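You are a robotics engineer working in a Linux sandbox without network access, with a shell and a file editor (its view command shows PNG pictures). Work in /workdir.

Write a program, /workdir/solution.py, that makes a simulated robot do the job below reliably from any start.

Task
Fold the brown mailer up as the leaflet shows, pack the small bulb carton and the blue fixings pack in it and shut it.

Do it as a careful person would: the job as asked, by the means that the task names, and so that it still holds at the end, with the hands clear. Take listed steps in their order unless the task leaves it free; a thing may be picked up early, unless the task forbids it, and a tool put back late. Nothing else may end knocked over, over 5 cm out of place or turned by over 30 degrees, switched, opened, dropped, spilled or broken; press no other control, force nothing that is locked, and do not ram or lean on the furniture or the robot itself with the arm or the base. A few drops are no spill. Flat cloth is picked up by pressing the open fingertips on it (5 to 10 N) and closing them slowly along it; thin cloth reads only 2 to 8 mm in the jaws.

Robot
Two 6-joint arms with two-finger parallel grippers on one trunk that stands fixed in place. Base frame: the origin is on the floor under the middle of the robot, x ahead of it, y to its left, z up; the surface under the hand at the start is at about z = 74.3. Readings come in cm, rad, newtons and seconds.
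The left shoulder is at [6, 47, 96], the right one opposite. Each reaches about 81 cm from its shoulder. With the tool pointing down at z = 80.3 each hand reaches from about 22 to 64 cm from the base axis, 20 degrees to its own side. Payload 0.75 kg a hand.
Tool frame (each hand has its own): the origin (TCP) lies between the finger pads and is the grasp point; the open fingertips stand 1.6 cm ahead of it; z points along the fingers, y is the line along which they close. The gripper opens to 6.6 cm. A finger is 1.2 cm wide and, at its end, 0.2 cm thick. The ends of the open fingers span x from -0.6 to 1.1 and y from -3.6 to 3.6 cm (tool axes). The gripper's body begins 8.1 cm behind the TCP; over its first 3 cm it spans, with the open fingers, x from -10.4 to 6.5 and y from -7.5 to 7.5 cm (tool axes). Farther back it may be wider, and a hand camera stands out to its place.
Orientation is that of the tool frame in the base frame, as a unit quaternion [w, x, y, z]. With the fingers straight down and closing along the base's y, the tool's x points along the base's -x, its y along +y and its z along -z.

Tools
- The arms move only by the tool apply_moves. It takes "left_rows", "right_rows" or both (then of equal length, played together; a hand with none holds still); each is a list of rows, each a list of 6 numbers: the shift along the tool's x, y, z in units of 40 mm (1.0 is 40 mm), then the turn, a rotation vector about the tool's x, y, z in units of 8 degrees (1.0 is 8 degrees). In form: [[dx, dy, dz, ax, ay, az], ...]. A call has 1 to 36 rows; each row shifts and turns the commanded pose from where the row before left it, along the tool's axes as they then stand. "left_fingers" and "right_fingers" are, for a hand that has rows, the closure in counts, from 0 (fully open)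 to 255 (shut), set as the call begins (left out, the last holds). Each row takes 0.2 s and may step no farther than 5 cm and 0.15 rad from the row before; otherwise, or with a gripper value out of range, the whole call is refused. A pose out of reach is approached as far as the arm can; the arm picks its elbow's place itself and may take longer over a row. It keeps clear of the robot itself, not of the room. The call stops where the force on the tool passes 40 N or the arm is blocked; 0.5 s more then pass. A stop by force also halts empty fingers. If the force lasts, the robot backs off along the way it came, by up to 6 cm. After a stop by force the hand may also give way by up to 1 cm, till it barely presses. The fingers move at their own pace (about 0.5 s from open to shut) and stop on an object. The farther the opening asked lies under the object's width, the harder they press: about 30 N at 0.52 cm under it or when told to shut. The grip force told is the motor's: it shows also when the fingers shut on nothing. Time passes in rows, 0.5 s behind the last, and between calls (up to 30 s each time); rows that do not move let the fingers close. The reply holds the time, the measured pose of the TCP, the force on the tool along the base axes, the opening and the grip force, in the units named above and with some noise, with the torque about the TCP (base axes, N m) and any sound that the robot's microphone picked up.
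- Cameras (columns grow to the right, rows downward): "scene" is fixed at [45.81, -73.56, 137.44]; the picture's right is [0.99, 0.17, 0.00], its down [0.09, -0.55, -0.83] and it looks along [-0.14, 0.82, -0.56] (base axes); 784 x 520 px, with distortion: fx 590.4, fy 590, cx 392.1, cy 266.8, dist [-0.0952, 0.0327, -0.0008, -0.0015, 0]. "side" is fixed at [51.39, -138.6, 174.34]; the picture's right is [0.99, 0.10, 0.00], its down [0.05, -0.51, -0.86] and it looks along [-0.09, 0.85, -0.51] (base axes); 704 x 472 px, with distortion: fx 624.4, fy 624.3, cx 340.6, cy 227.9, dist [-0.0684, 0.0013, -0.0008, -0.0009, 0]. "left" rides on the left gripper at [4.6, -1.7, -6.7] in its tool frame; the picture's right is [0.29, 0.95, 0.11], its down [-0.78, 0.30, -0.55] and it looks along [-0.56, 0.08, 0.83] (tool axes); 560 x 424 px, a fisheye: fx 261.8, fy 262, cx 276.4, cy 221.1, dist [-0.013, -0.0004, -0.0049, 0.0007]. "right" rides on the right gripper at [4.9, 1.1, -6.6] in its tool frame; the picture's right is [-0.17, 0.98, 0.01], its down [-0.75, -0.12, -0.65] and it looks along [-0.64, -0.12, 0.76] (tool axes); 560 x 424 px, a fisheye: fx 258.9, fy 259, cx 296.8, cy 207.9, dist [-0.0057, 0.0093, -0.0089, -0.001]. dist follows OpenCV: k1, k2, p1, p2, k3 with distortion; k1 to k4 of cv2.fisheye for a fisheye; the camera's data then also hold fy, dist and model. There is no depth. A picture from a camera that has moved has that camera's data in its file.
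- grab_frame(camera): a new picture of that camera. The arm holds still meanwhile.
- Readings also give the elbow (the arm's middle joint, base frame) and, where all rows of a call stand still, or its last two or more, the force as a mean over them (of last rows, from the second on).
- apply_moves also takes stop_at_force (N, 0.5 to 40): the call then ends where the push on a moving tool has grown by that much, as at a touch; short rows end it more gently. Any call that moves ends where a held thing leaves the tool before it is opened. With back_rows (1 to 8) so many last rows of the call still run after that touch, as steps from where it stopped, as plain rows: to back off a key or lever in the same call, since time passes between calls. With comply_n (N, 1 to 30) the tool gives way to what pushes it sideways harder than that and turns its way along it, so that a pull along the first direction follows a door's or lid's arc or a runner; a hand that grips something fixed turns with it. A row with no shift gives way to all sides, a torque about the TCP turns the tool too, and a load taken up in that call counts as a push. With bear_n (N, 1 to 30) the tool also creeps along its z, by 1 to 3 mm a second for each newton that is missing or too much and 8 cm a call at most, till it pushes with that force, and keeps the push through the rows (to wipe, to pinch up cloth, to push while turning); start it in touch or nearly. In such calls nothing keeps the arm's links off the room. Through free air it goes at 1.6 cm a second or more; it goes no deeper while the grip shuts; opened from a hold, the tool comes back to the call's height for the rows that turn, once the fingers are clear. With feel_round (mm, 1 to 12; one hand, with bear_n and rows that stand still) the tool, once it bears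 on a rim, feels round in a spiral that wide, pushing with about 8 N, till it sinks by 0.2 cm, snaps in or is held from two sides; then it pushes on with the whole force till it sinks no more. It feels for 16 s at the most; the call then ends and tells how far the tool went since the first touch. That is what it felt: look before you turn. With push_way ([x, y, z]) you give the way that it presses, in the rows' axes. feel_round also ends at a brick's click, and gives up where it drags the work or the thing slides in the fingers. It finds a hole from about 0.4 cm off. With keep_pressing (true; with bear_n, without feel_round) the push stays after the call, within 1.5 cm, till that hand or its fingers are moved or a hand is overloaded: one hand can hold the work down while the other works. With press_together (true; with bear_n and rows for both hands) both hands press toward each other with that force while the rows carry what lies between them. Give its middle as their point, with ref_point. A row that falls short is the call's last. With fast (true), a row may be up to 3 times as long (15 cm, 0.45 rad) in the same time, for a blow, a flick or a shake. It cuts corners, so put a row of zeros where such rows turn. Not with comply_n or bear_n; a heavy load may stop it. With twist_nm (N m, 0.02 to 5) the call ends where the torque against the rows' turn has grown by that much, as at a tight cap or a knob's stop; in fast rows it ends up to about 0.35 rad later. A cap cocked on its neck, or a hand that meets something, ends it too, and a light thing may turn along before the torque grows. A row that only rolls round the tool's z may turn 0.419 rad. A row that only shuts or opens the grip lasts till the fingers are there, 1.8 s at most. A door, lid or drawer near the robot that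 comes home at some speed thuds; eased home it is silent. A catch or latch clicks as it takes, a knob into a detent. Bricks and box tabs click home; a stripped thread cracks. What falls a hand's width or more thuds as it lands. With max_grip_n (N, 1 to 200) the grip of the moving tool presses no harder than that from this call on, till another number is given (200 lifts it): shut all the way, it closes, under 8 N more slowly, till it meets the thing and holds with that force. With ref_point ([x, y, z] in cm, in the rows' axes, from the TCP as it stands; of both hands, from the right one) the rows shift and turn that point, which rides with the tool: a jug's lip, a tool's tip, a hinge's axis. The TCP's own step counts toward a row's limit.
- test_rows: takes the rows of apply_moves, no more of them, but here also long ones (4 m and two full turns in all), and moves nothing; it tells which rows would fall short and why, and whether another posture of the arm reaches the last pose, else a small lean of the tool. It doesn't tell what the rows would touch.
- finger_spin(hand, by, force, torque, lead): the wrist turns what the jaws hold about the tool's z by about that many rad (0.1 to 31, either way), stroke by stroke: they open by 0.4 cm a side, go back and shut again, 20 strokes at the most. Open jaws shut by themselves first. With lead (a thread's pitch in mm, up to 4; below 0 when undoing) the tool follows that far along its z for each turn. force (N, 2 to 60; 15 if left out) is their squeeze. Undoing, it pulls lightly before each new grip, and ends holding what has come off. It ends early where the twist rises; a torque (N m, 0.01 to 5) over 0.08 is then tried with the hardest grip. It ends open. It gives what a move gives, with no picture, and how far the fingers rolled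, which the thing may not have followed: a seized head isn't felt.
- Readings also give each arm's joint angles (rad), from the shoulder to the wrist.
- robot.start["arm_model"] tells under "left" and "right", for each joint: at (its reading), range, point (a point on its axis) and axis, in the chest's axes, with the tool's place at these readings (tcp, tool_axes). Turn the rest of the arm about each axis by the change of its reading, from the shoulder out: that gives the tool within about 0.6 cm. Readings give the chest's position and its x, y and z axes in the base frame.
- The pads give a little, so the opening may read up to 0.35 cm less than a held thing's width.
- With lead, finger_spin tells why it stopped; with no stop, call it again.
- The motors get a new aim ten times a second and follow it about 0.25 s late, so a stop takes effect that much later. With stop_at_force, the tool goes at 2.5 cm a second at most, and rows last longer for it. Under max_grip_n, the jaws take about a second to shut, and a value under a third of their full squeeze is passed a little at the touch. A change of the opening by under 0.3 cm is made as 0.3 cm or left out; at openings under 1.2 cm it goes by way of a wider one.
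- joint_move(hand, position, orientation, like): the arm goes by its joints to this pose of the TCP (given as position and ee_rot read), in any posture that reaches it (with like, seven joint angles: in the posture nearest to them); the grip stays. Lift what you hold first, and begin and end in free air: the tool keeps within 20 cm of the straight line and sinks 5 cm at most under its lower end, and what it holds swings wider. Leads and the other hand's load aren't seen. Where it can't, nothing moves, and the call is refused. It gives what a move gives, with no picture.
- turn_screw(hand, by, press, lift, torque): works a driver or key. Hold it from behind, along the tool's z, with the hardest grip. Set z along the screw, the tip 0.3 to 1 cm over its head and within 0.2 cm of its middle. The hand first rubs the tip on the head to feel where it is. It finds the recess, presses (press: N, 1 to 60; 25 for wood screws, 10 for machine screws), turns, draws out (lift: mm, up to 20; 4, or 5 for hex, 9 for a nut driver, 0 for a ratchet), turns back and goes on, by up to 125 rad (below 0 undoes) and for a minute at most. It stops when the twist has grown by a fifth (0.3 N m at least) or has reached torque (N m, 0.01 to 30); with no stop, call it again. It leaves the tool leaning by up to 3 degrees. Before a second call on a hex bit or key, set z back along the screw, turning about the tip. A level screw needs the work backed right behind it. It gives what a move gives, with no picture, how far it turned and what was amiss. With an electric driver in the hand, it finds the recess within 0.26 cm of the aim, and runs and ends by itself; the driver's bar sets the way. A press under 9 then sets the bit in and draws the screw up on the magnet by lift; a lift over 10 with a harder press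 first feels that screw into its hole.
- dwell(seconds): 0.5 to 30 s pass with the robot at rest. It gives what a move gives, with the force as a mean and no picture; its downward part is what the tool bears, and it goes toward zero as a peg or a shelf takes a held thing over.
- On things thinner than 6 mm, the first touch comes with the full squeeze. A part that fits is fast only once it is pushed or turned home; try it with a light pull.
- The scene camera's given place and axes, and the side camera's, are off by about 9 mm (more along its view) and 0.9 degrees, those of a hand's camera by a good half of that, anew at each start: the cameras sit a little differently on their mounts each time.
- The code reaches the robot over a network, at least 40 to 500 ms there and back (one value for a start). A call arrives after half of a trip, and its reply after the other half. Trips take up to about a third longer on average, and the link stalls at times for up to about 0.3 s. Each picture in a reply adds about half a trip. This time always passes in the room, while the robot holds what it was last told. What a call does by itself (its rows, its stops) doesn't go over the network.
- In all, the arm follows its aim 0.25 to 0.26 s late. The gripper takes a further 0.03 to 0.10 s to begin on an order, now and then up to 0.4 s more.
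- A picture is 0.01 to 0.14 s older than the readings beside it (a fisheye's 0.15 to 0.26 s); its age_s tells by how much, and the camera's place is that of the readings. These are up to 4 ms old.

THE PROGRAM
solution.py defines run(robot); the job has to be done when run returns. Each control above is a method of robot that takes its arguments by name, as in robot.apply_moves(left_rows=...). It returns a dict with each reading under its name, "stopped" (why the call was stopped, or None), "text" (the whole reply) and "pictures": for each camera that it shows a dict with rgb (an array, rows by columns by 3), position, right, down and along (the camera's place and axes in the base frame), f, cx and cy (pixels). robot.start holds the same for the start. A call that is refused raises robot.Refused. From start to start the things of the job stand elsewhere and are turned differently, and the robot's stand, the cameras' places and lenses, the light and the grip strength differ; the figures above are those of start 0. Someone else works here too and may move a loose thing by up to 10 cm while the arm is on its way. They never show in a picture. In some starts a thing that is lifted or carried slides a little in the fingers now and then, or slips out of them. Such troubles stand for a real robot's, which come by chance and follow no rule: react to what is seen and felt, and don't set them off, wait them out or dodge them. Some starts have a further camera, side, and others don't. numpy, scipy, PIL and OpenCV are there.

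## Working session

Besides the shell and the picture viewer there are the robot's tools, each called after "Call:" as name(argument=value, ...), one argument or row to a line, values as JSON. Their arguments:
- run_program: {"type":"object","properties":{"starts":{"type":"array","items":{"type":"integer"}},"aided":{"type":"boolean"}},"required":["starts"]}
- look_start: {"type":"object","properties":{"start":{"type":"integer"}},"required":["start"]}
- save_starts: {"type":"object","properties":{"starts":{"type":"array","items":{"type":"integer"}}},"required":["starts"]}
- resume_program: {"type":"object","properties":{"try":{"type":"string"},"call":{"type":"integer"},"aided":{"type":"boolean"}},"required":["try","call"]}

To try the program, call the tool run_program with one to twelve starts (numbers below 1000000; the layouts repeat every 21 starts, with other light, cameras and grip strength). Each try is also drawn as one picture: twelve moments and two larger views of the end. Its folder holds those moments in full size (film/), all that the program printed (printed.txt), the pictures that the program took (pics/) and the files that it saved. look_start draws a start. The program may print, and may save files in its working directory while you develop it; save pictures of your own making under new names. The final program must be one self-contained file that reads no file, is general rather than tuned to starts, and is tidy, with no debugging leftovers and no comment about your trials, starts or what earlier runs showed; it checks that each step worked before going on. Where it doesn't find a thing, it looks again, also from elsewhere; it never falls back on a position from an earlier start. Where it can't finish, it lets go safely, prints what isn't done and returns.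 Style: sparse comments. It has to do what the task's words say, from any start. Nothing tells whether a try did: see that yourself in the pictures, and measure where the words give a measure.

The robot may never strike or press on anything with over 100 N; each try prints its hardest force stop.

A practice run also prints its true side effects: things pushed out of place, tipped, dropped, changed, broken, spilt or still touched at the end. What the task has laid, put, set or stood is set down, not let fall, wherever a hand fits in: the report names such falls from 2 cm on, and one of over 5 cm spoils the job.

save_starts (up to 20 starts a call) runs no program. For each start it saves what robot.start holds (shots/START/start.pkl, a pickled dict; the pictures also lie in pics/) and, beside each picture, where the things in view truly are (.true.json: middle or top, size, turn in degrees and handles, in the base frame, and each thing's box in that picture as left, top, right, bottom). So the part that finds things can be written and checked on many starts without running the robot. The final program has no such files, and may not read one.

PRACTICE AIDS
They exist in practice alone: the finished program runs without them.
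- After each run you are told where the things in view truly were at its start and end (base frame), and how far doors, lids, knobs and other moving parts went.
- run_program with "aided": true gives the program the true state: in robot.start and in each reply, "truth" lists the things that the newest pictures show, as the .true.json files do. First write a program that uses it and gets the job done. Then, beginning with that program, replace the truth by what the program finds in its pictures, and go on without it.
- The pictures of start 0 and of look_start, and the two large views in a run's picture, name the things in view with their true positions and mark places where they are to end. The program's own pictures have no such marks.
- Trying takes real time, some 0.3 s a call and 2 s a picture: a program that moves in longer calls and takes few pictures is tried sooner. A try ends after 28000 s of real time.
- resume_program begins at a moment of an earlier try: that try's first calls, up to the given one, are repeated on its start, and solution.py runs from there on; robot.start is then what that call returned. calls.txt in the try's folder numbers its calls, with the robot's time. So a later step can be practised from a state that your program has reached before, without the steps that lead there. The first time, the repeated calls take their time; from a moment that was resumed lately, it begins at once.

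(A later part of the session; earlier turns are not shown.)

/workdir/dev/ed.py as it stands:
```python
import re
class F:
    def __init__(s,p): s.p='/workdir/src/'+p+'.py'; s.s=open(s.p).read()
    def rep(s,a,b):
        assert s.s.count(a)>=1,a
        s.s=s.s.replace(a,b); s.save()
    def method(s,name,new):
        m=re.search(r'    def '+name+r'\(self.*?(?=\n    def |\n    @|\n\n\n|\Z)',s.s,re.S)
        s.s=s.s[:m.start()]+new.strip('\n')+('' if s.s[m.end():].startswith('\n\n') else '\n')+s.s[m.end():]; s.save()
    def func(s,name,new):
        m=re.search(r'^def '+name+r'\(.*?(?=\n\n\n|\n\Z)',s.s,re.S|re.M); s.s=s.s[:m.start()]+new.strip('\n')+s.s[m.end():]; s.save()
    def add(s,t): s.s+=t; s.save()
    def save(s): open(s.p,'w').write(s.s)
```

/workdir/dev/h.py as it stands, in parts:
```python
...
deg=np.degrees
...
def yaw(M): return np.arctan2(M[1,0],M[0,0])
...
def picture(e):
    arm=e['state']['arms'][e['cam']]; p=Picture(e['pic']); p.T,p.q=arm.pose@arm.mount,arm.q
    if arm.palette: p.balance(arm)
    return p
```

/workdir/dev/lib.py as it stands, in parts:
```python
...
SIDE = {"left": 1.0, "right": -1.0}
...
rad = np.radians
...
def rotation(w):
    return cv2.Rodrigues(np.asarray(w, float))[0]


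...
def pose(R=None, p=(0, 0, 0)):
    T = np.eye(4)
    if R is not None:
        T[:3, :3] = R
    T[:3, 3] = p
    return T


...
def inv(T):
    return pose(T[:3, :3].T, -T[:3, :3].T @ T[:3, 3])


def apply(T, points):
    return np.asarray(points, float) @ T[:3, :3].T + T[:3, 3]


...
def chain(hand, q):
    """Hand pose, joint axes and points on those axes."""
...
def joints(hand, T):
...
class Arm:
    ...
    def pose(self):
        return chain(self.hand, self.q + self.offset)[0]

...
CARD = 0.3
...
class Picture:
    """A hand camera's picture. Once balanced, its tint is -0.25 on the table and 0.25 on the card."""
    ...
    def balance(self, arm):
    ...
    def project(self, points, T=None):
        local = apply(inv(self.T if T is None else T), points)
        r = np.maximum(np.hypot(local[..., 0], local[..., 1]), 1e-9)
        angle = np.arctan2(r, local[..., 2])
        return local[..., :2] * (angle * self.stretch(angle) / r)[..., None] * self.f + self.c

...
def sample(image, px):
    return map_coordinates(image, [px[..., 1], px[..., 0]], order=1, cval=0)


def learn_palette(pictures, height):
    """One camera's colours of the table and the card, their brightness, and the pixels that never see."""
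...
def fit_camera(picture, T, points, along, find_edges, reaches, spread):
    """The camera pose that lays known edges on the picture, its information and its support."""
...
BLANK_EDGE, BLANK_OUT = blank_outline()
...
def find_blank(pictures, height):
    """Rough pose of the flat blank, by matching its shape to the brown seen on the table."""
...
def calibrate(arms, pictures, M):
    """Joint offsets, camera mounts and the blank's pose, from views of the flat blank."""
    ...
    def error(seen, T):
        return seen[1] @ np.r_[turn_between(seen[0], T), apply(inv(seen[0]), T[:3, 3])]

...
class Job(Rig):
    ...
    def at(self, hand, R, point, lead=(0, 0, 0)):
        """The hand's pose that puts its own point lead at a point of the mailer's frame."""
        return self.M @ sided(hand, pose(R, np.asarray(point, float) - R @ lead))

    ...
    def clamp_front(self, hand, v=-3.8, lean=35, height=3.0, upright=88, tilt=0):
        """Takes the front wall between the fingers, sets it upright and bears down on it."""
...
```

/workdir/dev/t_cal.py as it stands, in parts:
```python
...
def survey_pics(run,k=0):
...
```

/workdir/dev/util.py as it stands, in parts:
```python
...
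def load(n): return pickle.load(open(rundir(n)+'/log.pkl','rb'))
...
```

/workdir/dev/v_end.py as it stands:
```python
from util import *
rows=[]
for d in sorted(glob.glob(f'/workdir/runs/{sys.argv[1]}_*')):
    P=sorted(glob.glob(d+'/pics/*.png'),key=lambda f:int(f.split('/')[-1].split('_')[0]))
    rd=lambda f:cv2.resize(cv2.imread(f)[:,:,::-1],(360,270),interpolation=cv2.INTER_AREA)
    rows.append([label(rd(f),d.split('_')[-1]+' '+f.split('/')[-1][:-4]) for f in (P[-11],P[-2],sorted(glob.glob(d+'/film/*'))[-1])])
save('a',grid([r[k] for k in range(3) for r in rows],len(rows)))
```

View /workdir/tmp/a.png

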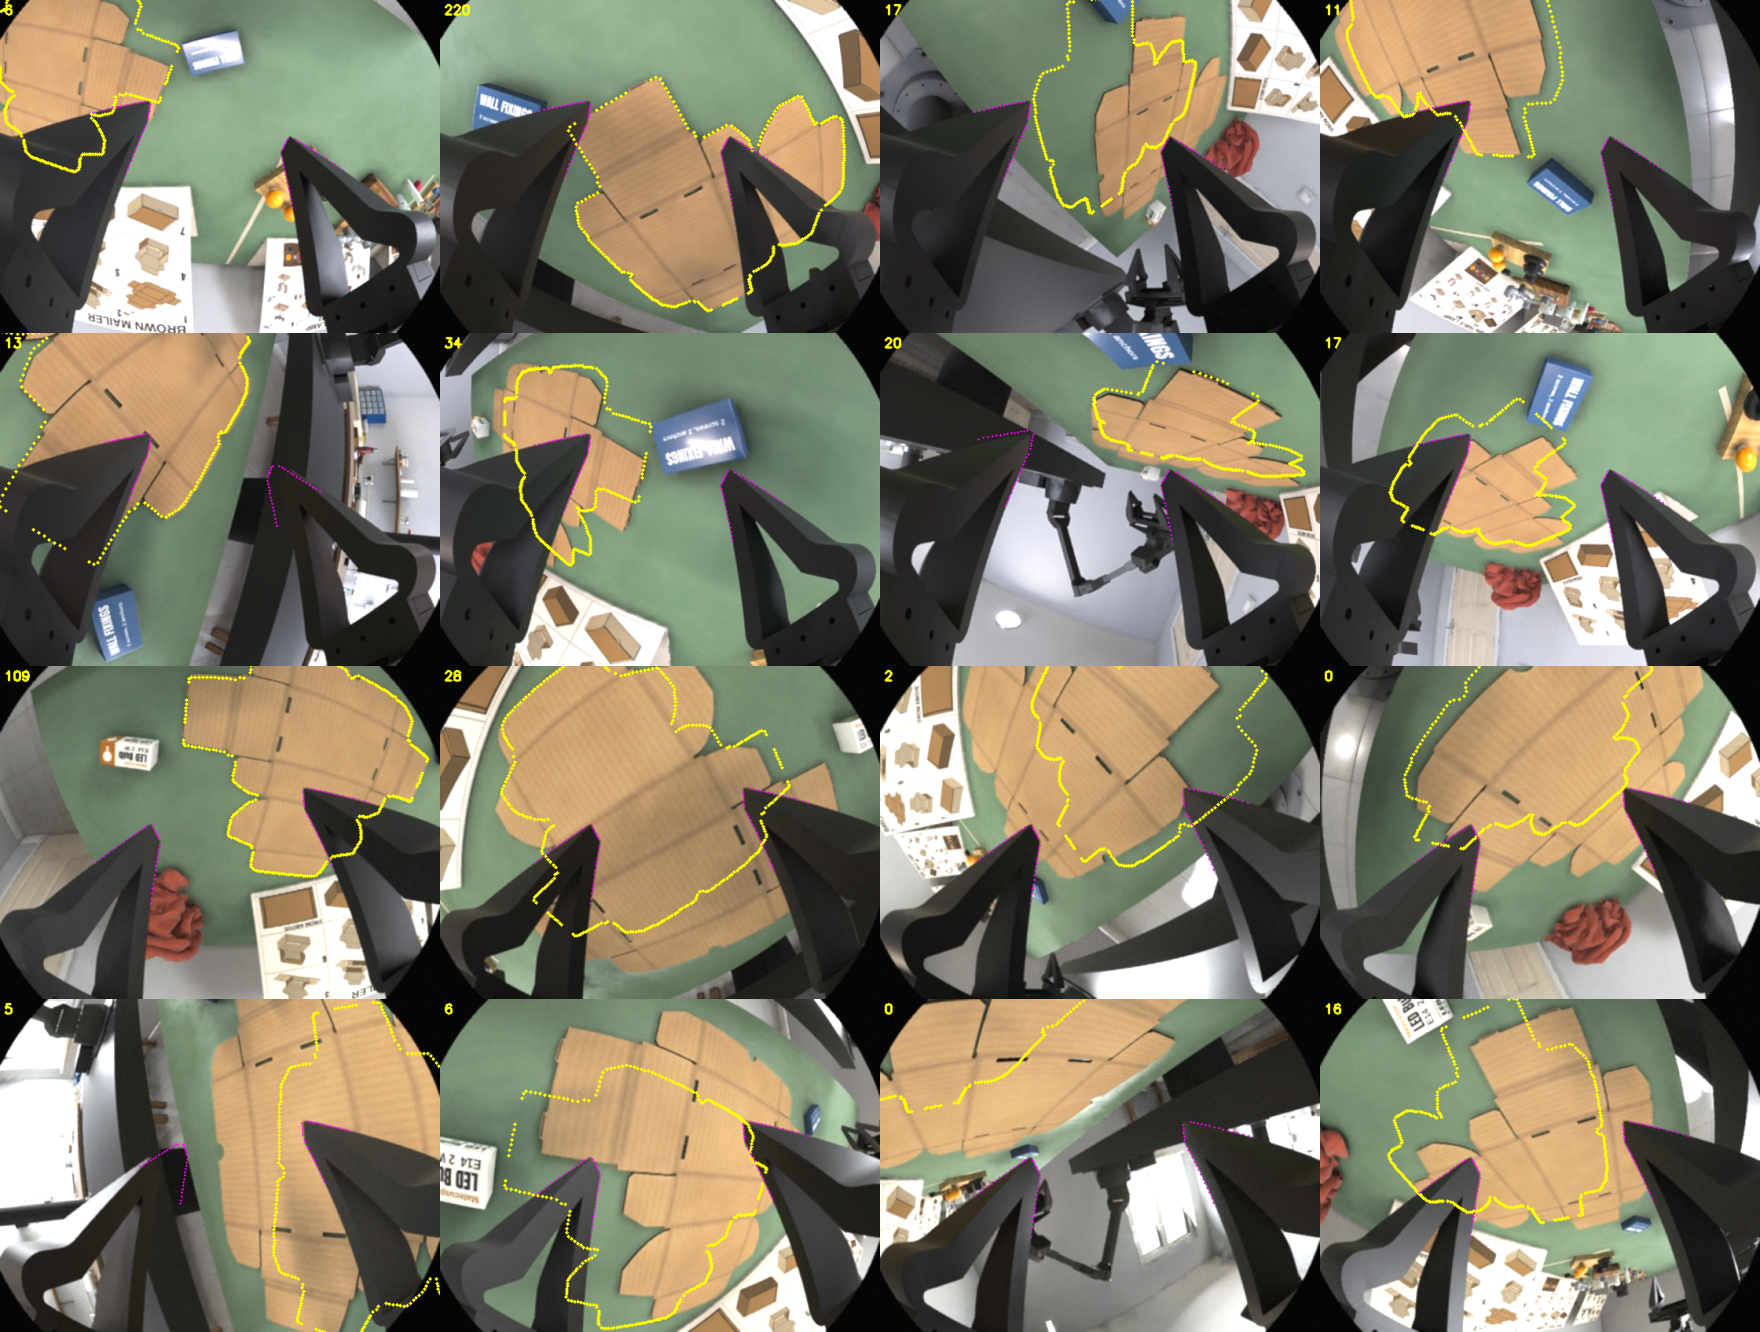

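```bash
cd /workdir/dev && cat > t_cal2.py <<'E'
from t_cal import *
sig=float(sys.argv[2]); out=[]; t0=time.process_time(); n=0
for arg in sys.argv[1].split(','):
    run,_,k=arg.partition(':'); arms0,P,Mt=survey_pics(run,int(k or 0)); rng=np.random.default_rng(int(run.split('.')[1])); q0={h:[p.q for p in P[h]] for h in P}; t=arg+':'
    for i in range(int(os.environ.get('N',3))):
        arms=copy.deepcopy(arms0); d={h:rng.normal(0,sig,6)*[.4,.4,.5,1,1,1]*(i>0) for h in P}
        for h,a in arms.items():
            for p,q in zip(P[h],q0[h]): p.q=q+d[h]; p.T=chain(h,p.q)[0]@a.mount
        M,good=calibrate(arms,P,find_blank(P['left']+P['right'],74.3))
        tips=np.array([apply(inv(M),chain(h,p.q+a.offset)[0][:3,3]) for h,a in arms.items() for p in P[h]])
        if i==0: ref=tips; big=max(abs(a.offset).max() for a in arms.values())
        t+=(f' {abs(tips-ref).max():.2f}' if i else f' ({big:.2f})') if good else ' FAIL'; n+=1
    out.append(t)
print(*out,sep=' | '); print(round((time.process_time()-t0)/n,1),'s each')
E
A=70.7007,65.42,65.43,65.44,65.50,65.55; B=70.7007:1,64.22,64.26,64.29,64.30,64.31
echo before; python3 t_cal2.py $A 0.03 & python3 t_cal2.py $B 0.03; wait
python3 - <<'E'
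from ed import F
f=F('30_vision')
f.func('camera_over_blank','''
def aimed_at_blank(picture, T):
    """The camera pose, turned so that the blank's edge best parts the brown from the rest."""
    brown = np.clip(4 * picture.brown, -1, 1) * ~picture.blind
    astride = np.array([BLANK_EDGE[::2] + by * BLANK_OUT[::2] for by in (-1.5, -0.6, 0.6, 1.5)])
    turns = np.mgrid[-6:7, -6:7, -4:5:2].reshape(3, -1).T * 0.04
    return max((T @ pose(rotation(turn)) for turn in turns),
               key=lambda T: sample(brown, picture.project(astride, T)).sum(1) @ (1, 1, -1, -1))


def camera_over_blank(picture, T, reaches):
    """The camera's pose in the frame of the flat blank, from a guess at it."""
    facing = ((T[:3, 3] - BLANK_EDGE) * BLANK_OUT).sum(1) > 0
    points = BLANK_EDGE + np.outer(np.where(facing, -0.5, 0.5) * CARD, Z)
    guesses = [T, aimed_at_blank(picture, T)] if reaches[0] > 20 else [T]
    return max((fit_camera(picture, guess, points, np.cross(Z, BLANK_OUT), table_edges, reaches,
                           np.repeat([0.03, 0.7], 3)) for guess in guesses), key=lambda fit: fit[2])
''')
f.rep('''    for reaches in ((30, 30, 20, 12, 8, 5, 3), (15, 8, 5, 3), (5, 3)):''','''    for least, reaches in (80, (30, 30, 20, 12, 8, 5, 3)), (60, (20, 20, 12, 8, 5, 3)), (40, (8, 5, 3)), (40, (5, 3)):''')
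f.rep('if support >= 40:','if support >= least:')
E
./build; echo after; python3 t_cal2.py $A 0.03 & python3 t_cal2.py $B 0.03; wait
```

```text
before
70.7007: FAIL FAIL 1.16 | 65.42: (0.07) 0.00 0.00 | 65.43: (0.04) 0.00 0.00 | 65.44: (0.06) 0.00 0.00 | 65.50: (0.12) 0.00 0.00 | 65.55: (0.05) 0.00 0.02
2.6 s each
70.7007:1: (0.06) 0.01 0.00 | 64.22: (0.04) 0.00 0.00 | 64.26: (0.04) 0.00 0.00 | 64.29: (0.12) 0.00 0.01 | 64.30: (0.06) 0.00 0.00 | 64.31: (0.03) 0.00 0.00
2.7 s each
after
70.7007:1: (0.06) 0.00 0.00 | 64.22: (0.04) 0.00 0.00 | 64.26: (0.04) 0.00 0.00 | 64.29: (0.12) 0.00 0.01 | 64.30: (0.06) 0.00 0.00 | 64.31: (0.03) 0.00 0.00
4.3 s each
70.7007: (0.07) 0.00 0.00 | 65.42: (0.07) 0.00 0.00 | 65.43: (0.04) 0.00 0.00 | 65.44: (0.06) 0.00 0.00 | 65.50: (0.12) 0.00 0.00 | 65.55: (0.05) 0.00 0.02
4.3 s each
```

```bash
cd /workdir/dev && python3 - <<'E' &
from t_cal import *
arms0,P,Mt=survey_pics('70.7007')
D=inv(Mt)@find_blank(P['left']+P['right'],74.3); print('rough',D[:2,3],deg(yaw(D)))
fs=sorted(glob.glob('/workdir/runs/069_start7007/pics/*.png')); fs=[f for f in fs if not f.split('/')[-1].startswith('000')]; print(len(fs))
for k in range(3):
    arms=copy.deepcopy(arms0); P={h:[] for h in SIDE}
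    for f in fs[16*k:16*k+16]:
        h=f[:-4].split('_')[-1]; d=U.json.load(open(f[:-3]+'json')); d['rgb']=cv2.imread(f)[:,:,::-1]; p=Picture(d); p.q=joints(h,p.T@inv(arms[h].mount)); P[h].append(p)
    for h,a in arms.items():
        a.palette=learn_palette(P[h],74.3)
        for p in P[h]: p.balance(a)
    M0=find_blank(P['left']+P['right'],74.3); M,good=calibrate(arms,P,M0); print(k,good,[(( inv(Mt)@m)[:3,3].round(1),round(deg(yaw(inv(Mt)@m)))) for m in (M0,M)])
E
N=4 python3 t_cal2.py 70.7007,65.42,65.43,65.44,65.50,65.55,63.18,63.21,63.27,63.28,60.15,60.16,60.17,60.19 0.08; wait
```

```text
rough [-0.86  0.88] 0.743635042241293
48
0 True [(array([-1.3,  0.7, -0.3]), 1), (array([ 0.6, -0.4, -0.1]), -1)]
1 False [(array([-1.3,  0.7, -0.3]), 1), (array([  -6. , -109.2,   -9.3]), -9)]
2 True [(array([-1.3,  0.7, -0.3]), 1), (array([ 0.7, -0.3, -0.1]), -1)]
python3.13: can't open file '/workdir/t_cal2.py': [Errno 2] No such file or directory
```

```bash
cd /workdir/dev && cat > t_cal3.py <<'E'
from t_cal import *
ls=lib.least_squares; xs=[]
def spyls(f,x,**k):
    r=ls(f,x,**k)
    if len(x)==28: xs.append(r.x[:4].round(1))
    return r
lib.least_squares=spyls
arms0,P0,Mt=survey_pics('70.7007')
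fs=sorted(glob.glob('/workdir/runs/069_start7007/pics/*.png')); fs=[f for f in fs if not f.split('/')[-1].startswith('000')]
for k in range(4):
    arms=copy.deepcopy(arms0); P={h:[] for h in SIDE} if k<3 else P0
    for f in fs[16*k:16*k+16]:
        h=f[:-4].split('_')[-1]; d=U.json.load(open(f[:-3]+'json')); d['rgb']=cv2.imread(f)[:,:,::-1]; p=Picture(d); p.q=joints(h,p.T@inv(arms[h].mount)); P[h].append(p)
    for h,a in arms.items():
        a.palette=learn_palette(P[h],74.3)
        for p in P[h]: p.balance(a)
    xs.clear(); M,good=calibrate(arms,P,find_blank(P['left']+P['right'],74.3)); print(k,good,'blank shift after first solve',xs[0],'last',xs[-1])
E
python3 t_cal3.py
python3 - <<'E'
from ed import F
f=F('30_vision')
f.rep('''        return np.concatenate([x[4:], *[error(seen, arms[hand].mount) for hand, seen in mounts.items()],''','''        return np.concatenate([0.05 * x[:4], x[4:], *[error(seen, arms[hand].mount) for hand, seen in mounts.items()],''')
E
./build; echo with prior; python3 t_cal3.py
R=70.7007,65.42,65.43,65.44,65.50,65.55,63.18,63.21,63.27,63.28,60.15,60.16
sed 's/^sig=/lib.aimed_at_blank=lambda p,T:T\nsig=/' t_cal2.py > t_cal2b.py
(N=4 python3 t_cal2.py $R 0.08 | sed 's/^/coarse: /') & (N=4 python3 t_cal2b.py $R 0.08 | sed 's/^/plain: /'); wait
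```

```text
0 True blank shift after first solve [ 0.  -1.2  7.8  7.4] last [ 1.9 -1.2  0.1 -0.5]
1 False blank shift after first solve [  4.   -9.6  13.4 -12.3] last [  -6.1 -109.9   -9.    -3.3]
2 True blank shift after first solve [ 0.  17.4 -4.2 -3.8] last [ 2.  -1.1  0.1 -0.5]
3 True blank shift after first solve [  0.   -2.  -13.3   2.8] last [ 1.4 -1.2  0.1 -0.5]
with prior
0 True blank shift after first solve [0. 0. 0. 0.] last [ 1.9 -1.2  0.1 -0.5]
1 True blank shift after first solve [0. 0. 0. 0.] last [ 2.  -1.1  0.2 -0.5]
2 True blank shift after first solve [0. 0. 0. 0.] last [ 2.  -1.1  0.1 -0.5]
3 True blank shift after first solve [0. 0. 0. 0.] last [ 1.4 -1.2  0.1 -0.5]
plain: 70.7007: (0.07) 0.00 0.01 0.00 | 65.42: (0.07) 0.00 0.00 0.00 | 65.43: (0.04) 0.00 0.01 0.00 | 65.44: (0.06) 0.00 0.01 0.00 | 65.50: (0.12) 0.01 0.00 FAIL | 65.55: (0.05) FAIL 0.02 0.00 | 63.18: (0.05) FAIL 0.00 0.00 | 63.21: (0.07) FAIL 0.00 0.00 | 63.27: (0.07) 0.00 0.01 0.01 | 63.28: (0.05) 0.01 0.01 0.00 | 60.15: (0.05) 0.00 0.00 0.00 | 60.16: (0.06) 0.00 0.00 0.00
plain: 3.9 s each
coarse: 70.7007: (0.07) 0.00 0.01 0.00 | 65.42: (0.07) 0.00 0.00 0.00 | 65.43: (0.04) 0.00 0.01 0.00 | 65.44: (0.06) 0.00 0.00 0.00 | 65.50: (0.12) 0.01 0.00 FAIL | 65.55: (0.05) FAIL 0.01 0.00 | 63.18: (0.05) FAIL 0.00 0.00 | 63.21: (0.07) FAIL 0.00 0.00 | 63.27: (0.07) 0.00 0.01 0.01 | 63.28: (0.05) 0.01 0.01 0.00 | 60.15: (0.05) 0.00 0.00 0.00 | 60.16: (0.06) 0.00 0.00 0.00
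coarse: 4.8 s each
```

```bash
cd /workdir/dev && python3 - <<'E'
from ed import F
import re
f=F('30_vision')
f.s=re.sub(r'def aimed_at_blank\(.*?\n\n\n','',f.s,flags=re.S,count=1); f.save()
f.func('camera_over_blank','''
def camera_over_blank(picture, T, reaches):
    """The camera's pose in the frame of the flat blank, from a guess at it."""
    facing = ((T[:3, 3] - BLANK_EDGE) * BLANK_OUT).sum(1) > 0
    points = BLANK_EDGE + np.outer(np.where(facing, -0.5, 0.5) * CARD, Z)
    return fit_camera(picture, T, points, np.cross(Z, BLANK_OUT), table_edges, reaches,
                      np.repeat([0.03, 0.7], 3))
''')
F('50_job').rep('''    def clamp_front(self, hand, v=-3.8''','''    def clamp_front(self, hand, v=-3.8''')
F('50_job').rep('''            return self.at(hand, R, apply(wall, (-5.4 - height - away, v - away * np.tan(rad(lean)), CARD / 2 + tilt / 30)))
''','''            point = -5.4 - height - away, v - away * np.tan(rad(lean)), CARD / 2 + tilt / 30
            return self.at(hand, R, apply(wall, point))
''')
E
./build; python3 t_cal3.py; ./full 3 | tail -1; cp lib.py ../solution.py; cp lib.py ../tmp/solution_071.py; cd ..; awk 'length>120' solution.py; diff tmp/solution_068.py solution.py
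```

```text
0 True blank shift after first solve [0. 0. 0. 0.] last [ 1.9 -1.2  0.1 -0.5]
1 True blank shift after first solve [0. 0. 0. 0.] last [ 2.  -1.1  0.2 -0.5]
2 True blank shift after first solve [0. 0. 0. 0.] last [ 2.  -1.1  0.1 -0.5]
3 True blank shift after first solve [0. 0. 0. 0.] last [ 1.4 -1.2  0.1 -0.5]
calls 708 time 1279
561c561
<         return np.concatenate([x[4:], *[error(seen, arms[hand].mount) for hand, seen in mounts.items()],
---
>         return np.concatenate([0.05 * x[:4], x[4:], *[error(seen, arms[hand].mount) for hand, seen in mounts.items()],
573c573
<     for reaches in ((30, 30, 20, 12, 8, 5, 3), (15, 8, 5, 3), (5, 3)):
---
>     for least, reaches in (80, (30, 30, 20, 12, 8, 5, 3)), (60, (20, 20, 12, 8, 5, 3)), (40, (8, 5, 3)), (40, (5, 3)):
579c579
<                 if support >= 40:
---
>                 if support >= least:
1366c1366,1367
<             return self.at(hand, R, apply(wall, (-5.4 - height - away, v - away * np.tan(rad(lean)), CARD / 2 + tilt / 30)))
---
>             point = -5.4 - height - away, v - away * np.tan(rad(lean)), CARD / 2 + tilt / 30
>             return self.at(hand, R, apply(wall, point))
```

Call:
run_program(
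  starts=[7007,10501,21002,31505,42006,52509],
)

```text
start 7007: the program ran to its end; ended at 1407 s after 646 calls; force stops 0; side effects: none; picture: runs/071_start7007/film.png
truly, at the start (base frame, cm): brown mailer middle [38.6, -6.1, 74.7], turned -106.0 degrees; small bulb carton middle [36.7, -35.5, 76.2], turned -110.0 degrees; brown mailer inside top [39.0, -6.2, 74.8], turned -106.0 degrees; blue fixings pack middle [36.9, 21.5, 75.5], turned -67.0 degrees; brown mailer left front ear middle [33.8, 7.1, 74.7], turned to -0.0 degrees (shut 90.0, open 0.0); brown mailer left outer wall middle [41.9, 5.7, 74.7], turned to -0.0 degrees (shut 90.0, open 0.0); brown mailer right inner wall middle [33.5, -24.1, 74.7], turned to 0.0 degrees (shut 90.0, open 0.0); brown mailer front wall middle [30.6, -3.8, 74.7], turned to 0.0 degrees (shut 90.0, open 0.0); brown mailer left wall top middle [42.8, 8.8, 74.7], turned to 0.0 degrees (shut 90.0, open 0.0); brown mailer right back ear middle [43.4, -19.2, 74.7], turned to 0.0 degrees (shut 90.0, open 0.0); brown mailer right wall top middle [34.4, -21.0, 74.7], turned to 0.0 degrees (shut 90.0, open 0.0); brown mailer left inner wall middle [43.7, 11.9, 74.7], turned to 0.0 degrees (shut 90.0, open 0.0); brown mailer right lid wing middle [51.7, -20.5, 74.7], turned to 0.0 degrees (shut 90.0, open 0.0); brown mailer right outer wall middle [35.3, -17.9, 74.7], turned to -0.0 degrees (shut 90.0, open 0.0); brown mailer left back ear middle [49.5, 2.6, 74.7], turned to 0.0 degrees (shut 90.0, open 0.0); brown mailer back wall middle [46.6, -8.3, 74.7], turned to -0.0 degrees (shut 90.0, open 0.0)
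truly, at the end (base frame, cm): brown mailer middle [36.1, 0.5, 74.7], turned -83.0 degrees; small bulb carton middle [36.9, -3.8, 76.5], turned 6.0 degrees; brown mailer inside top [36.5, 0.6, 74.8], turned -83.0 degrees; blue fixings pack middle [36.7, 4.4, 75.8], turned -176.0 degrees; brown mailer right wall top middle [37.2, -8.4, 80.5], turned to 80.4 degrees (shut 90.0, open 0.0); brown mailer left wall top middle [35.0, 9.5, 80.5], turned to 84.9 degrees (shut 90.0, open 0.0); brown mailer left back ear middle [38.0, 9.8, 77.4], turned to 89.5 degrees (shut 90.0, open 0.0); brown mailer left outer wall middle [35.0, 9.8, 77.6], turned to 89.5 degrees (shut 90.0, open 0.0); brown mailer right outer wall middle [37.2, -8.8, 77.6], turned to 89.6 degrees (shut 90.0, open 0.0); brown mailer right inner wall middle [37.2, -8.1, 77.7], turned to 98.8 degrees (shut 90.0, open 0.0); brown mailer left inner wall middle [35.1, 9.1, 77.7], turned to 94.4 degrees (shut 90.0, open 0.0); brown mailer left lid wing middle [35.2, 8.5, 78.1], turned to 94.8 degrees (shut 90.0, open 0.0); brown mailer right lid wing middle [37.2, -7.4, 78.1], turned to 96.0 degrees (shut 90.0, open 0.0); brown mailer right front ear middle [34.2, -8.8, 77.5], turned to 89.5 degrees (shut 90.0, open 0.0); brown mailer right back ear middle [40.2, -8.1, 77.4], turned to 89.5 degrees (shut 90.0, open 0.0); brown mailer left front ear middle [32.0, 9.1, 77.5], turned to 89.5 degrees (shut 90.0, open 0.0)
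truly, parts that move: brown mailer left front ear turns from 90 (shut) to 0 (open) degrees: -0 at the start, -23.2 to 156.3 on the way, 89.5 at the end; brown mailer left outer wall turns from 90 (shut) to 0 (open) degrees: -0 at the start, -0.1 to 90.4 on the way, 89.5 at the end; brown mailer right inner wall turns from 90 (shut) to 0 (open) degrees: 0 at the start, 0 to 111.9 on the way, 98.8 at the end; brown mailer front wall turns from 90 (shut) to 0 (open) degrees: 0 at the start, 0 to 146.4 on the way, 89.4 at the end; brown mailer left wall top turns from 90 (shut) to 0 (open) degrees: 0 at the start, 0 to 99 on the way, 84.9 at the end; brown mailer right back ear turns from 90 (shut) to 0 (open) degrees: 0 at the start, -51.7 to 155.4 on the way, 89.5 at the end; brown mailer right wall top turns from 90 (shut) to 0 (open) degrees: 0 at the start, -0.1 to 99.2 on the way, 80.4 at the end; brown mailer left inner wall turns from 90 (shut) to 0 (open) degrees: 0 at the start, 0 to 107.5 on the way, 94.4 at the end
The mailer is folded, packed and shut.

start 10501: the program ran to its end; ended at 1286 s after 655 calls; force stops 0; side effects: none; picture: runs/071_start10501/film.png
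truly, at the start (base frame, cm): brown mailer middle [33.2, -7.7, 74.0], turned -118.0 degrees; small bulb carton middle [37.5, 26.9, 75.4], turned -104.0 degrees; brown mailer inside top [33.6, -7.9, 74.2], turned -118.0 degrees; blue fixings pack middle [33.0, -37.2, 74.8], turned -67.0 degrees; brown mailer left outer wall middle [38.9, 3.1, 74.0], turned to -0.0 degrees (shut 90.0, open 0.0); brown mailer left front ear middle [31.3, 6.2, 74.0], turned to -0.0 degrees (shut 90.0, open 0.0); brown mailer left wall top middle [40.4, 6.0, 74.0], turned to 0.0 degrees (shut 90.0, open 0.0); brown mailer left inner wall middle [41.9, 8.8, 74.0], turned to 0.0 degrees (shut 90.0, open 0.0); brown mailer front wall middle [25.9, -3.8, 74.0], turned to 0.0 degrees (shut 90.0, open 0.0); brown mailer left back ear middle [45.7, -1.5, 74.0], turned to 0.0 degrees (shut 90.0, open 0.0); brown mailer back wall middle [40.6, -11.6, 74.0], turned to -0.0 degrees (shut 90.0, open 0.0); brown mailer right back ear middle [35.1, -21.5, 74.0], turned to 0.0 degrees (shut 90.0, open 0.0); brown mailer left lid wing middle [52.6, -6.3, 74.0], turned to 0.0 degrees (shut 90.0, open 0.0); brown mailer right lid wing middle [43.0, -24.5, 74.0], turned to 0.0 degrees (shut 90.0, open 0.0); brown mailer right outer wall middle [27.5, -18.5, 74.0], turned to -0.0 degrees (shut 90.0, open 0.0); brown mailer right wall top middle [26.0, -21.4, 74.0], turned to 0.0 degrees (shut 90.0, open 0.0)
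truly, at the end (base frame, cm): brown mailer middle [36.6, 0.4, 74.0], turned -84.0 degrees; small bulb carton middle [36.6, 4.6, 75.7], turned -175.0 degrees; brown mailer inside top [37.0, 0.5, 74.2], turned -84.0 degrees; blue fixings pack middle [37.2, -3.1, 75.1], turned -174.0 degrees; brown mailer left wall top middle [35.6, 9.4, 79.8], turned to 86.1 degrees (shut 90.0, open 0.0); brown mailer right wall top middle [37.7, -8.5, 79.9], turned to 80.2 degrees (shut 90.0, open 0.0); brown mailer left back ear middle [38.6, 9.7, 76.7], turned to 89.5 degrees (shut 90.0, open 0.0); brown mailer left outer wall middle [35.6, 9.7, 76.9], turned to 89.5 degrees (shut 90.0, open 0.0); brown mailer right outer wall middle [37.7, -8.9, 76.9], turned to 89.6 degrees (shut 90.0, open 0.0); brown mailer left inner wall middle [35.7, 9.0, 77.0], turned to 93.2 degrees (shut 90.0, open 0.0); brown mailer left lid wing middle [35.8, 8.4, 77.5], turned to 94.7 degrees (shut 90.0, open 0.0); brown mailer right inner wall middle [37.6, -8.2, 77.1], turned to 99.0 degrees (shut 90.0, open 0.0); brown mailer right lid wing middle [37.6, -7.6, 77.5], turned to 92.4 degrees (shut 90.0, open 0.0); brown mailer right front ear middle [34.6, -8.9, 76.8], turned to 89.5 degrees (shut 90.0, open 0.0); brown mailer right back ear middle [40.6, -8.2, 76.7], turned to 89.5 degrees (shut 90.0, open 0.0); brown mailer left front ear middle [32.6, 9.0, 76.8], turned to 89.5 degrees (shut 90.0, open 0.0)
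truly, parts that move: brown mailer left outer wall turns from 90 (shut) to 0 (open) degrees: -0 at the start, -0.1 to 90.4 on the way, 89.5 at the end; brown mailer left front ear turns from 90 (shut) to 0 (open) degrees: -0 at the start, -19.4 to 160 on the way, 89.5 at the end; brown mailer left wall top turns from 90 (shut) to 0 (open) degrees: 0 at the start, -0.1 to 99.3 on the way, 86.1 at the end; brown mailer left inner wall turns from 90 (shut) to 0 (open) degrees: 0 at the start, 0 to 103.5 on the way, 93.2 at the end; brown mailer front wall turns from 90 (shut) to 0 (open) degrees: 0 at the start, 0 to 145 on the way, 89.4 at the end; brown mailer left back ear turns from 90 (shut) to 0 (open) degrees: 0 at the start, -35.3 to 151.1 on the way, 89.5 at the end; brown mailer back wall turns from 90 (shut) to 0 (open) degrees: -0 at the start, -0 to 143.5 on the way, 91.1 at the end; brown mailer right back ear turns from 90 (shut) to 0 (open) degrees: 0 at the start, -35 to 154.7 on the way, 89.5 at the end
The mailer is folded, packed and shut.

start 21002: the program ran to its end; ended at 1241 s after 653 calls; force stops 0; side effects: none; picture: runs/071_start21002/film.png
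truly, at the start (base frame, cm): brown mailer middle [33.3, -1.0, 73.2], turned -65.0 degrees; small bulb carton middle [38.0, -36.3, 74.7], turned -70.0 degrees; brown mailer inside top [33.7, -0.8, 73.4], turned -65.0 degrees; blue fixings pack middle [36.0, 22.6, 74.0], turned -109.0 degrees; brown mailer right wall top middle [39.9, -15.0, 73.2], turned to 0.0 degrees (shut 90.0, open 0.0); brown mailer right inner wall middle [41.3, -17.9, 73.2], turned to 0.0 degrees (shut 90.0, open 0.0); brown mailer right outer wall middle [38.5, -12.1, 73.2], turned to -0.0 degrees (shut 90.0, open 0.0); brown mailer right front ear middle [30.8, -14.8, 73.2], turned to -0.0 degrees (shut 90.0, open 0.0); brown mailer right back ear middle [45.5, -7.8, 73.2], turned to 0.0 degrees (shut 90.0, open 0.0); brown mailer front wall middle [25.8, -4.5, 73.2], turned to 0.0 degrees (shut 90.0, open 0.0); brown mailer back wall middle [40.8, 2.6, 73.2], turned to -0.0 degrees (shut 90.0, open 0.0); brown mailer right lid wing middle [52.6, -3.2, 73.2], turned to 0.0 degrees (shut 90.0, open 0.0); brown mailer left back ear middle [35.8, 12.8, 73.2], turned to 0.0 degrees (shut 90.0, open 0.0); brown mailer left outer wall middle [28.0, 10.1, 73.2], turned to -0.0 degrees (shut 90.0, open 0.0); brown mailer left wall top middle [26.6, 13.0, 73.2], turned to 0.0 degrees (shut 90.0, open 0.0); brown mailer left inner wall middle [25.3, 15.9, 73.2], turned to 0.0 degrees (shut 90.0, open 0.0)
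truly, at the end (base frame, cm): brown mailer middle [35.5, -0.7, 73.2], turned -87.0 degrees; small bulb carton middle [36.4, -5.0, 75.0], turned -178.0 degrees; brown mailer inside top [35.9, -0.7, 73.4], turned -87.0 degrees; blue fixings pack middle [35.4, 3.7, 74.3], turned -178.0 degrees; brown mailer right wall top middle [36.0, -9.7, 79.1], turned to 80.2 degrees (shut 90.0, open 0.0); brown mailer left wall top middle [35.0, 8.3, 79.1], turned to 85.7 degrees (shut 90.0, open 0.0); brown mailer right outer wall middle [36.1, -10.0, 76.2], turned to 89.6 degrees (shut 90.0, open 0.0); brown mailer left outer wall middle [34.9, 8.6, 76.2], turned to 89.5 degrees (shut 90.0, open 0.0); brown mailer right inner wall middle [36.0, -9.3, 76.3], turned to 99.0 degrees (shut 90.0, open 0.0); brown mailer left back ear middle [37.9, 8.5, 76.0], turned to 89.5 degrees (shut 90.0, open 0.0); brown mailer right lid wing middle [36.1, -8.7, 76.7], turned to 94.5 degrees (shut 90.0, open 0.0); brown mailer right back ear middle [39.0, -9.5, 76.0], turned to 89.5 degrees (shut 90.0, open 0.0); brown mailer right front ear middle [33.0, -9.9, 76.0], turned to 89.5 degrees (shut 90.0, open 0.0); brown mailer left inner wall middle [35.0, 7.9, 76.3], turned to 93.6 degrees (shut 90.0, open 0.0); brown mailer left lid wing middle [35.1, 7.3, 76.7], turned to 95.0 degrees (shut 90.0, open 0.0); brown mailer left front ear middle [31.9, 8.1, 76.0], turned to 89.5 degrees (shut 90.0, open 0.0)
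truly, parts that move: brown mailer right wall top turns from 90 (shut) to 0 (open) degrees: 0 at the start, -0.2 to 99.1 on the way, 80.2 at the end; brown mailer right inner wall turns from 90 (shut) to 0 (open) degrees: 0 at the start, 0 to 105.5 on the way, 99 at the end; brown mailer right outer wall turns from 90 (shut) to 0 (open) degrees: -0 at the start, -0.1 to 90.5 on the way, 89.6 at the end; brown mailer right front ear turns from 90 (shut) to 0 (open) degrees: -0 at the start, -13.2 to 155.3 on the way, 89.5 at the end; brown mailer right back ear turns from 90 (shut) to 0 (open) degrees: 0 at the start, -27.8 to 155.2 on the way, 89.5 at the end; brown mailer front wall turns from 90 (shut) to 0 (open) degrees: 0 at the start, 0 to 142.7 on the way, 89.4 at the end; brown mailer back wall turns from 90 (shut) to 0 (open) degrees: -0 at the start, -0 to 142.8 on the way, 91.1 at the end; brown mailer right lid wing turns from 90 (shut) to 0 (open) degrees: 0 at the start, 0 to 163 on the way, 94.5 at the end
The mailer is folded, packed and shut.

start 31505: the program ran to its end; ended at 1330 s after 652 calls; force stops 0; side effects: none; picture: runs/071_start31505/film.png
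truly, at the start (base frame, cm): brown mailer middle [34.5, -4.0, 73.8], turned -64.0 degrees; small bulb carton middle [33.3, -27.8, 75.1], turned -94.0 degrees; brown mailer inside top [34.8, -3.9, 73.9], turned -64.0 degrees; blue fixings pack middle [31.2, 33.7, 74.5], turned -89.0 degrees; brown mailer left back ear middle [36.7, 9.8, 73.8], turned to 0.0 degrees (shut 90.0, open 0.0); brown mailer left wall top middle [27.6, 9.8, 73.8], turned to 0.0 degrees (shut 90.0, open 0.0); brown mailer left inner wall middle [26.2, 12.7, 73.8], turned to 0.0 degrees (shut 90.0, open 0.0); brown mailer left outer wall middle [29.0, 6.9, 73.8], turned to -0.0 degrees (shut 90.0, open 0.0); brown mailer left lid wing middle [44.6, 12.5, 73.8], turned to 0.0 degrees (shut 90.0, open 0.0); brown mailer right front ear middle [32.2, -17.8, 73.8], turned to -0.0 degrees (shut 90.0, open 0.0); brown mailer left front ear middle [22.1, 2.5, 73.8], turned to -0.0 degrees (shut 90.0, open 0.0); brown mailer right outer wall middle [39.9, -15.0, 73.8], turned to -0.0 degrees (shut 90.0, open 0.0); brown mailer back wall middle [41.9, -0.3, 73.8], turned to -0.0 degrees (shut 90.0, open 0.0); brown mailer front wall middle [27.0, -7.7, 73.8], turned to 0.0 degrees (shut 90.0, open 0.0); brown mailer right wall top middle [41.3, -17.9, 73.8], turned to 0.0 degrees (shut 90.0, open 0.0); brown mailer right inner wall middle [42.7, -20.8, 73.8], turned to 0.0 degrees (shut 90.0, open 0.0)
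truly, at the end (base frame, cm): brown mailer middle [35.8, 0.7, 73.8], turned -84.0 degrees; small bulb carton middle [36.4, -3.7, 75.4], turned 4.0 degrees; brown mailer inside top [36.2, 0.7, 73.9], turned -84.0 degrees; blue fixings pack middle [35.6, 4.1, 74.8], turned -174.0 degrees; brown mailer right wall top middle [36.8, -8.3, 79.6], turned to 80.7 degrees (shut 90.0, open 0.0); brown mailer left wall top middle [34.9, 9.7, 79.6], turned to 86.3 degrees (shut 90.0, open 0.0); brown mailer right outer wall middle [36.8, -8.6, 76.7], turned to 89.6 degrees (shut 90.0, open 0.0); brown mailer left outer wall middle [34.8, 10.0, 76.7], turned to 89.5 degrees (shut 90.0, open 0.0); brown mailer left back ear middle [37.8, 10.0, 76.5], turned to 89.5 degrees (shut 90.0, open 0.0); brown mailer right inner wall middle [36.7, -7.9, 76.8], turned to 98.5 degrees (shut 90.0, open 0.0); brown mailer right lid wing middle [36.8, -7.3, 77.2], turned to 93.5 degrees (shut 90.0, open 0.0); brown mailer right back ear middle [39.7, -8.0, 76.5], turned to 89.5 degrees (shut 90.0, open 0.0); brown mailer left inner wall middle [34.9, 9.3, 76.8], turned to 93.0 degrees (shut 90.0, open 0.0); brown mailer left lid wing middle [35.1, 8.6, 77.2], turned to 95.7 degrees (shut 90.0, open 0.0); brown mailer left front ear middle [31.8, 9.3, 76.6], turned to 89.5 degrees (shut 90.0, open 0.0); brown mailer lid middle [35.9, 0.7, 79.3], turned to 91.5 degrees (shut 90.0, open 0.0)
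truly, parts that move: brown mailer left back ear turns from 90 (shut) to 0 (open) degrees: 0 at the start, -28.4 to 154.3 on the way, 89.5 at the end; brown mailer left wall top turns from 90 (shut) to 0 (open) degrees: 0 at the start, -0.1 to 99.2 on the way, 86.3 at the end; brown mailer left inner wall turns from 90 (shut) to 0 (open) degrees: 0 at the start, 0 to 107.8 on the way, 93 at the end; brown mailer left outer wall turns from 90 (shut) to 0 (open) degrees: -0 at the start, -0.1 to 90.5 on the way, 89.5 at the end; brown mailer left lid wing turns from 90 (shut) to 0 (open) degrees: 0 at the start, 0 to 166 on the way, 95.7 at the end; brown mailer right front ear turns from 90 (shut) to 0 (open) degrees: -0 at the start, -26.8 to 155.3 on the way, 89.5 at the end; brown mailer left front ear turns from 90 (shut) to 0 (open) degrees: -0 at the start, -26.8 to 161.1 on the way, 89.5 at the end; brown mailer right outer wall turns from 90 (shut) to 0 (open) degrees: -0 at the start, -0.1 to 90.5 on the way, 89.6 at the end
The mailer is folded, packed and shut.

start 42006: the program ran to its end; ended at 1505 s after 647 calls; force stops 0; side effects: none; picture: runs/071_start42006/film.png
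truly, at the start (base frame, cm): brown mailer middle [36.0, 5.0, 74.0], turned -97.0 degrees; small bulb carton middle [30.2, -29.1, 75.6], turned -107.0 degrees; brown mailer inside top [36.4, 5.0, 74.2], turned -97.0 degrees; blue fixings pack middle [34.4, 39.0, 74.8], turned -94.0 degrees; brown mailer right front ear middle [26.6, -5.3, 74.0], turned to -0.0 degrees (shut 90.0, open 0.0); brown mailer right outer wall middle [34.6, -7.1, 74.0], turned to -0.0 degrees (shut 90.0, open 0.0); brown mailer right wall top middle [34.2, -10.3, 74.0], turned to 0.0 degrees (shut 90.0, open 0.0); brown mailer right inner wall middle [33.9, -13.5, 74.0], turned to 0.0 degrees (shut 90.0, open 0.0); brown mailer front wall middle [27.8, 6.0, 74.0], turned to 0.0 degrees (shut 90.0, open 0.0); brown mailer left front ear middle [29.2, 17.3, 74.0], turned to -0.0 degrees (shut 90.0, open 0.0); brown mailer left outer wall middle [37.4, 17.2, 74.0], turned to -0.0 degrees (shut 90.0, open 0.0); brown mailer right back ear middle [42.8, -7.2, 74.0], turned to 0.0 degrees (shut 90.0, open 0.0); brown mailer left wall top middle [37.8, 20.4, 74.0], turned to 0.0 degrees (shut 90.0, open 0.0); brown mailer left inner wall middle [38.2, 23.6, 74.0], turned to 0.0 degrees (shut 90.0, open 0.0); brown mailer left back ear middle [45.4, 15.4, 74.0], turned to 0.0 degrees (shut 90.0, open 0.0); brown mailer back wall middle [44.3, 4.1, 74.0], turned to -0.0 degrees (shut 90.0, open 0.0)
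truly, at the end (base frame, cm): brown mailer middle [36.5, 1.1, 74.0], turned -82.0 degrees; small bulb carton middle [37.0, -3.0, 75.9], turned 7.0 degrees; brown mailer inside top [36.9, 1.2, 74.2], turned -82.0 degrees; blue fixings pack middle [37.0, 4.7, 75.1], turned -172.0 degrees; brown mailer right wall top middle [37.8, -7.8, 79.9], turned to 80.3 degrees (shut 90.0, open 0.0); brown mailer left wall top middle [35.2, 10.0, 79.9], turned to 84.7 degrees (shut 90.0, open 0.0); brown mailer right outer wall middle [37.8, -8.1, 77.0], turned to 89.6 degrees (shut 90.0, open 0.0); brown mailer left back ear middle [38.2, 10.5, 76.8], turned to 89.5 degrees (shut 90.0, open 0.0); brown mailer right inner wall middle [37.7, -7.4, 77.1], turned to 98.9 degrees (shut 90.0, open 0.0); brown mailer right front ear middle [34.8, -8.2, 76.8], turned to 89.5 degrees (shut 90.0, open 0.0); brown mailer left outer wall middle [35.2, 10.4, 77.0], turned to 89.5 degrees (shut 90.0, open 0.0); brown mailer right lid wing middle [37.7, -6.8, 77.5], turned to 96.0 degrees (shut 90.0, open 0.0); brown mailer right back ear middle [40.7, -7.4, 76.8], turned to 89.5 degrees (shut 90.0, open 0.0); brown mailer left lid wing middle [35.5, 9.1, 77.5], turned to 93.2 degrees (shut 90.0, open 0.0); brown mailer left inner wall middle [35.3, 9.7, 77.1], turned to 94.6 degrees (shut 90.0, open 0.0); brown mailer left front ear middle [32.2, 9.6, 76.8], turned to 89.5 degrees (shut 90.0, open 0.0)
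truly, parts that move: brown mailer right front ear turns from 90 (shut) to 0 (open) degrees: -0 at the start, -20.9 to 156.4 on the way, 89.5 at the end; brown mailer right outer wall turns from 90 (shut) to 0 (open) degrees: -0 at the start, -0.1 to 90.4 on the way, 89.6 at the end; brown mailer right wall top turns from 90 (shut) to 0 (open) degrees: 0 at the start, -0.2 to 99.3 on the way, 80.3 at the end; brown mailer right inner wall turns from 90 (shut) to 0 (open) degrees: 0 at the start, 0 to 106.9 on the way, 98.9 at the end; brown mailer front wall turns from 90 (shut) to 0 (open) degrees: 0 at the start, 0 to 145.6 on the way, 89.4 at the end; brown mailer left front ear turns from 90 (shut) to 0 (open) degrees: -0 at the start, -20.9 to 154.2 on the way, 89.5 at the end; brown mailer left outer wall turns from 90 (shut) to 0 (open) degrees: -0 at the start, -0.1 to 90.5 on the way, 89.5 at the end; brown mailer right back ear turns from 90 (shut) to 0 (open) degrees: 0 at the start, -27.8 to 151.4 on the way, 89.5 at the end
The mailer is folded, packed and shut.

start 52509: the program ran to its end; ended at 1264 s after 672 calls; force stops 0; side effects: none; picture: runs/071_start52509/film.png
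truly, at the start (base frame, cm): brown mailer middle [26.9, 7.7, 73.3], turned -122.0 degrees; small bulb carton middle [32.7, -26.1, 74.8], turned -56.0 degrees; brown mailer inside top [27.2, 7.4, 73.5], turned -122.0 degrees; blue fixings pack middle [25.6, 40.4, 74.1], turned -38.0 degrees; brown mailer back wall middle [33.9, 3.2, 73.3], turned to -0.0 degrees (shut 90.0, open 0.0); brown mailer lid middle [40.8, -1.1, 73.3], turned to -0.0 degrees (shut 90.0, open 0.0); brown mailer right lid wing middle [35.4, -9.9, 73.3], turned to 0.0 degrees (shut 90.0, open 0.0); brown mailer right back ear middle [27.8, -6.3, 73.3], turned to 0.0 degrees (shut 90.0, open 0.0); brown mailer left inner wall middle [36.9, 23.4, 73.3], turned to 0.0 degrees (shut 90.0, open 0.0); brown mailer left wall top middle [35.2, 20.8, 73.3], turned to 0.0 degrees (shut 90.0, open 0.0); brown mailer tuck flap middle [47.4, -5.3, 73.3], turned to -0.0 degrees (shut 90.0, open 0.0); brown mailer right outer wall middle [20.4, -2.7, 73.3], turned to -0.0 degrees (shut 90.0, open 0.0); brown mailer left lid wing middle [46.4, 7.6, 73.3], turned to 0.0 degrees (shut 90.0, open 0.0); brown mailer right wall top middle [18.7, -5.4, 73.3], turned to 0.0 degrees (shut 90.0, open 0.0); brown mailer left outer wall middle [33.4, 18.0, 73.3], turned to -0.0 degrees (shut 90.0, open 0.0); brown mailer left back ear middle [39.9, 12.9, 73.3], turned to 0.0 degrees (shut 90.0, open 0.0)
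truly, at the end (base frame, cm): brown mailer middle [36.4, 0.3, 73.3], turned -83.0 degrees; small bulb carton middle [37.2, -3.9, 75.1], turned 6.0 degrees; brown mailer inside top [36.8, 0.3, 73.5], turned -83.0 degrees; brown mailer right wall top middle [37.4, -8.7, 79.2], turned to 79.9 degrees (shut 90.0, open 0.0); brown mailer left wall top middle [35.3, 9.2, 79.2], turned to 81.8 degrees (shut 90.0, open 0.0); brown mailer right outer wall middle [37.5, -9.0, 76.2], turned to 89.6 degrees (shut 90.0, open 0.0); brown mailer left back ear middle [38.2, 9.6, 76.0], turned to 89.5 degrees (shut 90.0, open 0.0); brown mailer left outer wall middle [35.2, 9.5, 76.2], turned to 89.6 degrees (shut 90.0, open 0.0); brown mailer right inner wall middle [37.4, -8.3, 76.4], turned to 99.3 degrees (shut 90.0, open 0.0); brown mailer right lid wing middle [37.4, -7.7, 76.8], turned to 95.4 degrees (shut 90.0, open 0.0); brown mailer left inner wall middle [35.3, 8.8, 76.4], turned to 97.4 degrees (shut 90.0, open 0.0); brown mailer left lid wing middle [35.5, 8.3, 76.8], turned to 93.8 degrees (shut 90.0, open 0.0); brown mailer right back ear middle [40.4, -8.3, 76.0], turned to 89.5 degrees (shut 90.0, open 0.0); brown mailer left front ear middle [32.2, 8.8, 76.1], turned to 89.5 degrees (shut 90.0, open 0.0); brown mailer lid middle [36.4, 0.3, 78.9], turned to 91.5 degrees (shut 90.0, open 0.0); brown mailer back wall middle [41.7, 0.9, 76.2], turned to 91.1 degrees (shut 90.0, open 0.0)
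truly, parts that move: brown mailer back wall turns from 90 (shut) to 0 (open) degrees: -0 at the start, -0 to 143 on the way, 91.1 at the end; brown mailer lid turns from 90 (shut) to 0 (open) degrees: -0 at the start, -0.3 to 91.5 on the way, 91.5 at the end; brown mailer right lid wing turns from 90 (shut) to 0 (open) degrees: 0 at the start, 0 to 166.3 on the way, 95.4 at the end; brown mailer right back ear turns from 90 (shut) to 0 (open) degrees: 0 at the start, -14.5 to 149.7 on the way, 89.5 at the end; brown mailer left inner wall turns from 90 (shut) to 0 (open) degrees: 0 at the start, 0 to 108.7 on the way, 97.4 at the end; brown mailer left wall top turns from 90 (shut) to 0 (open) degrees: 0 at the start, -0.1 to 96.9 on the way, 81.8 at the end; brown mailer tuck flap turns from 90 (shut) to 0 (open) degrees: -0 at the start, -0 to 117.9 on the way, 88.1 at the end; brown mailer right outer wall turns from 90 (shut) to 0 (open) degrees: -0 at the start, -0.1 to 90.5 on the way, 89.6 at the end
The mailer is folded, packed and shut.
```

```bash
cd /workdir/dev && sed -i 's/(360,270)/(320,240)/' v_end.py && python3 v_end.py 071
```

```text
(no output)
```

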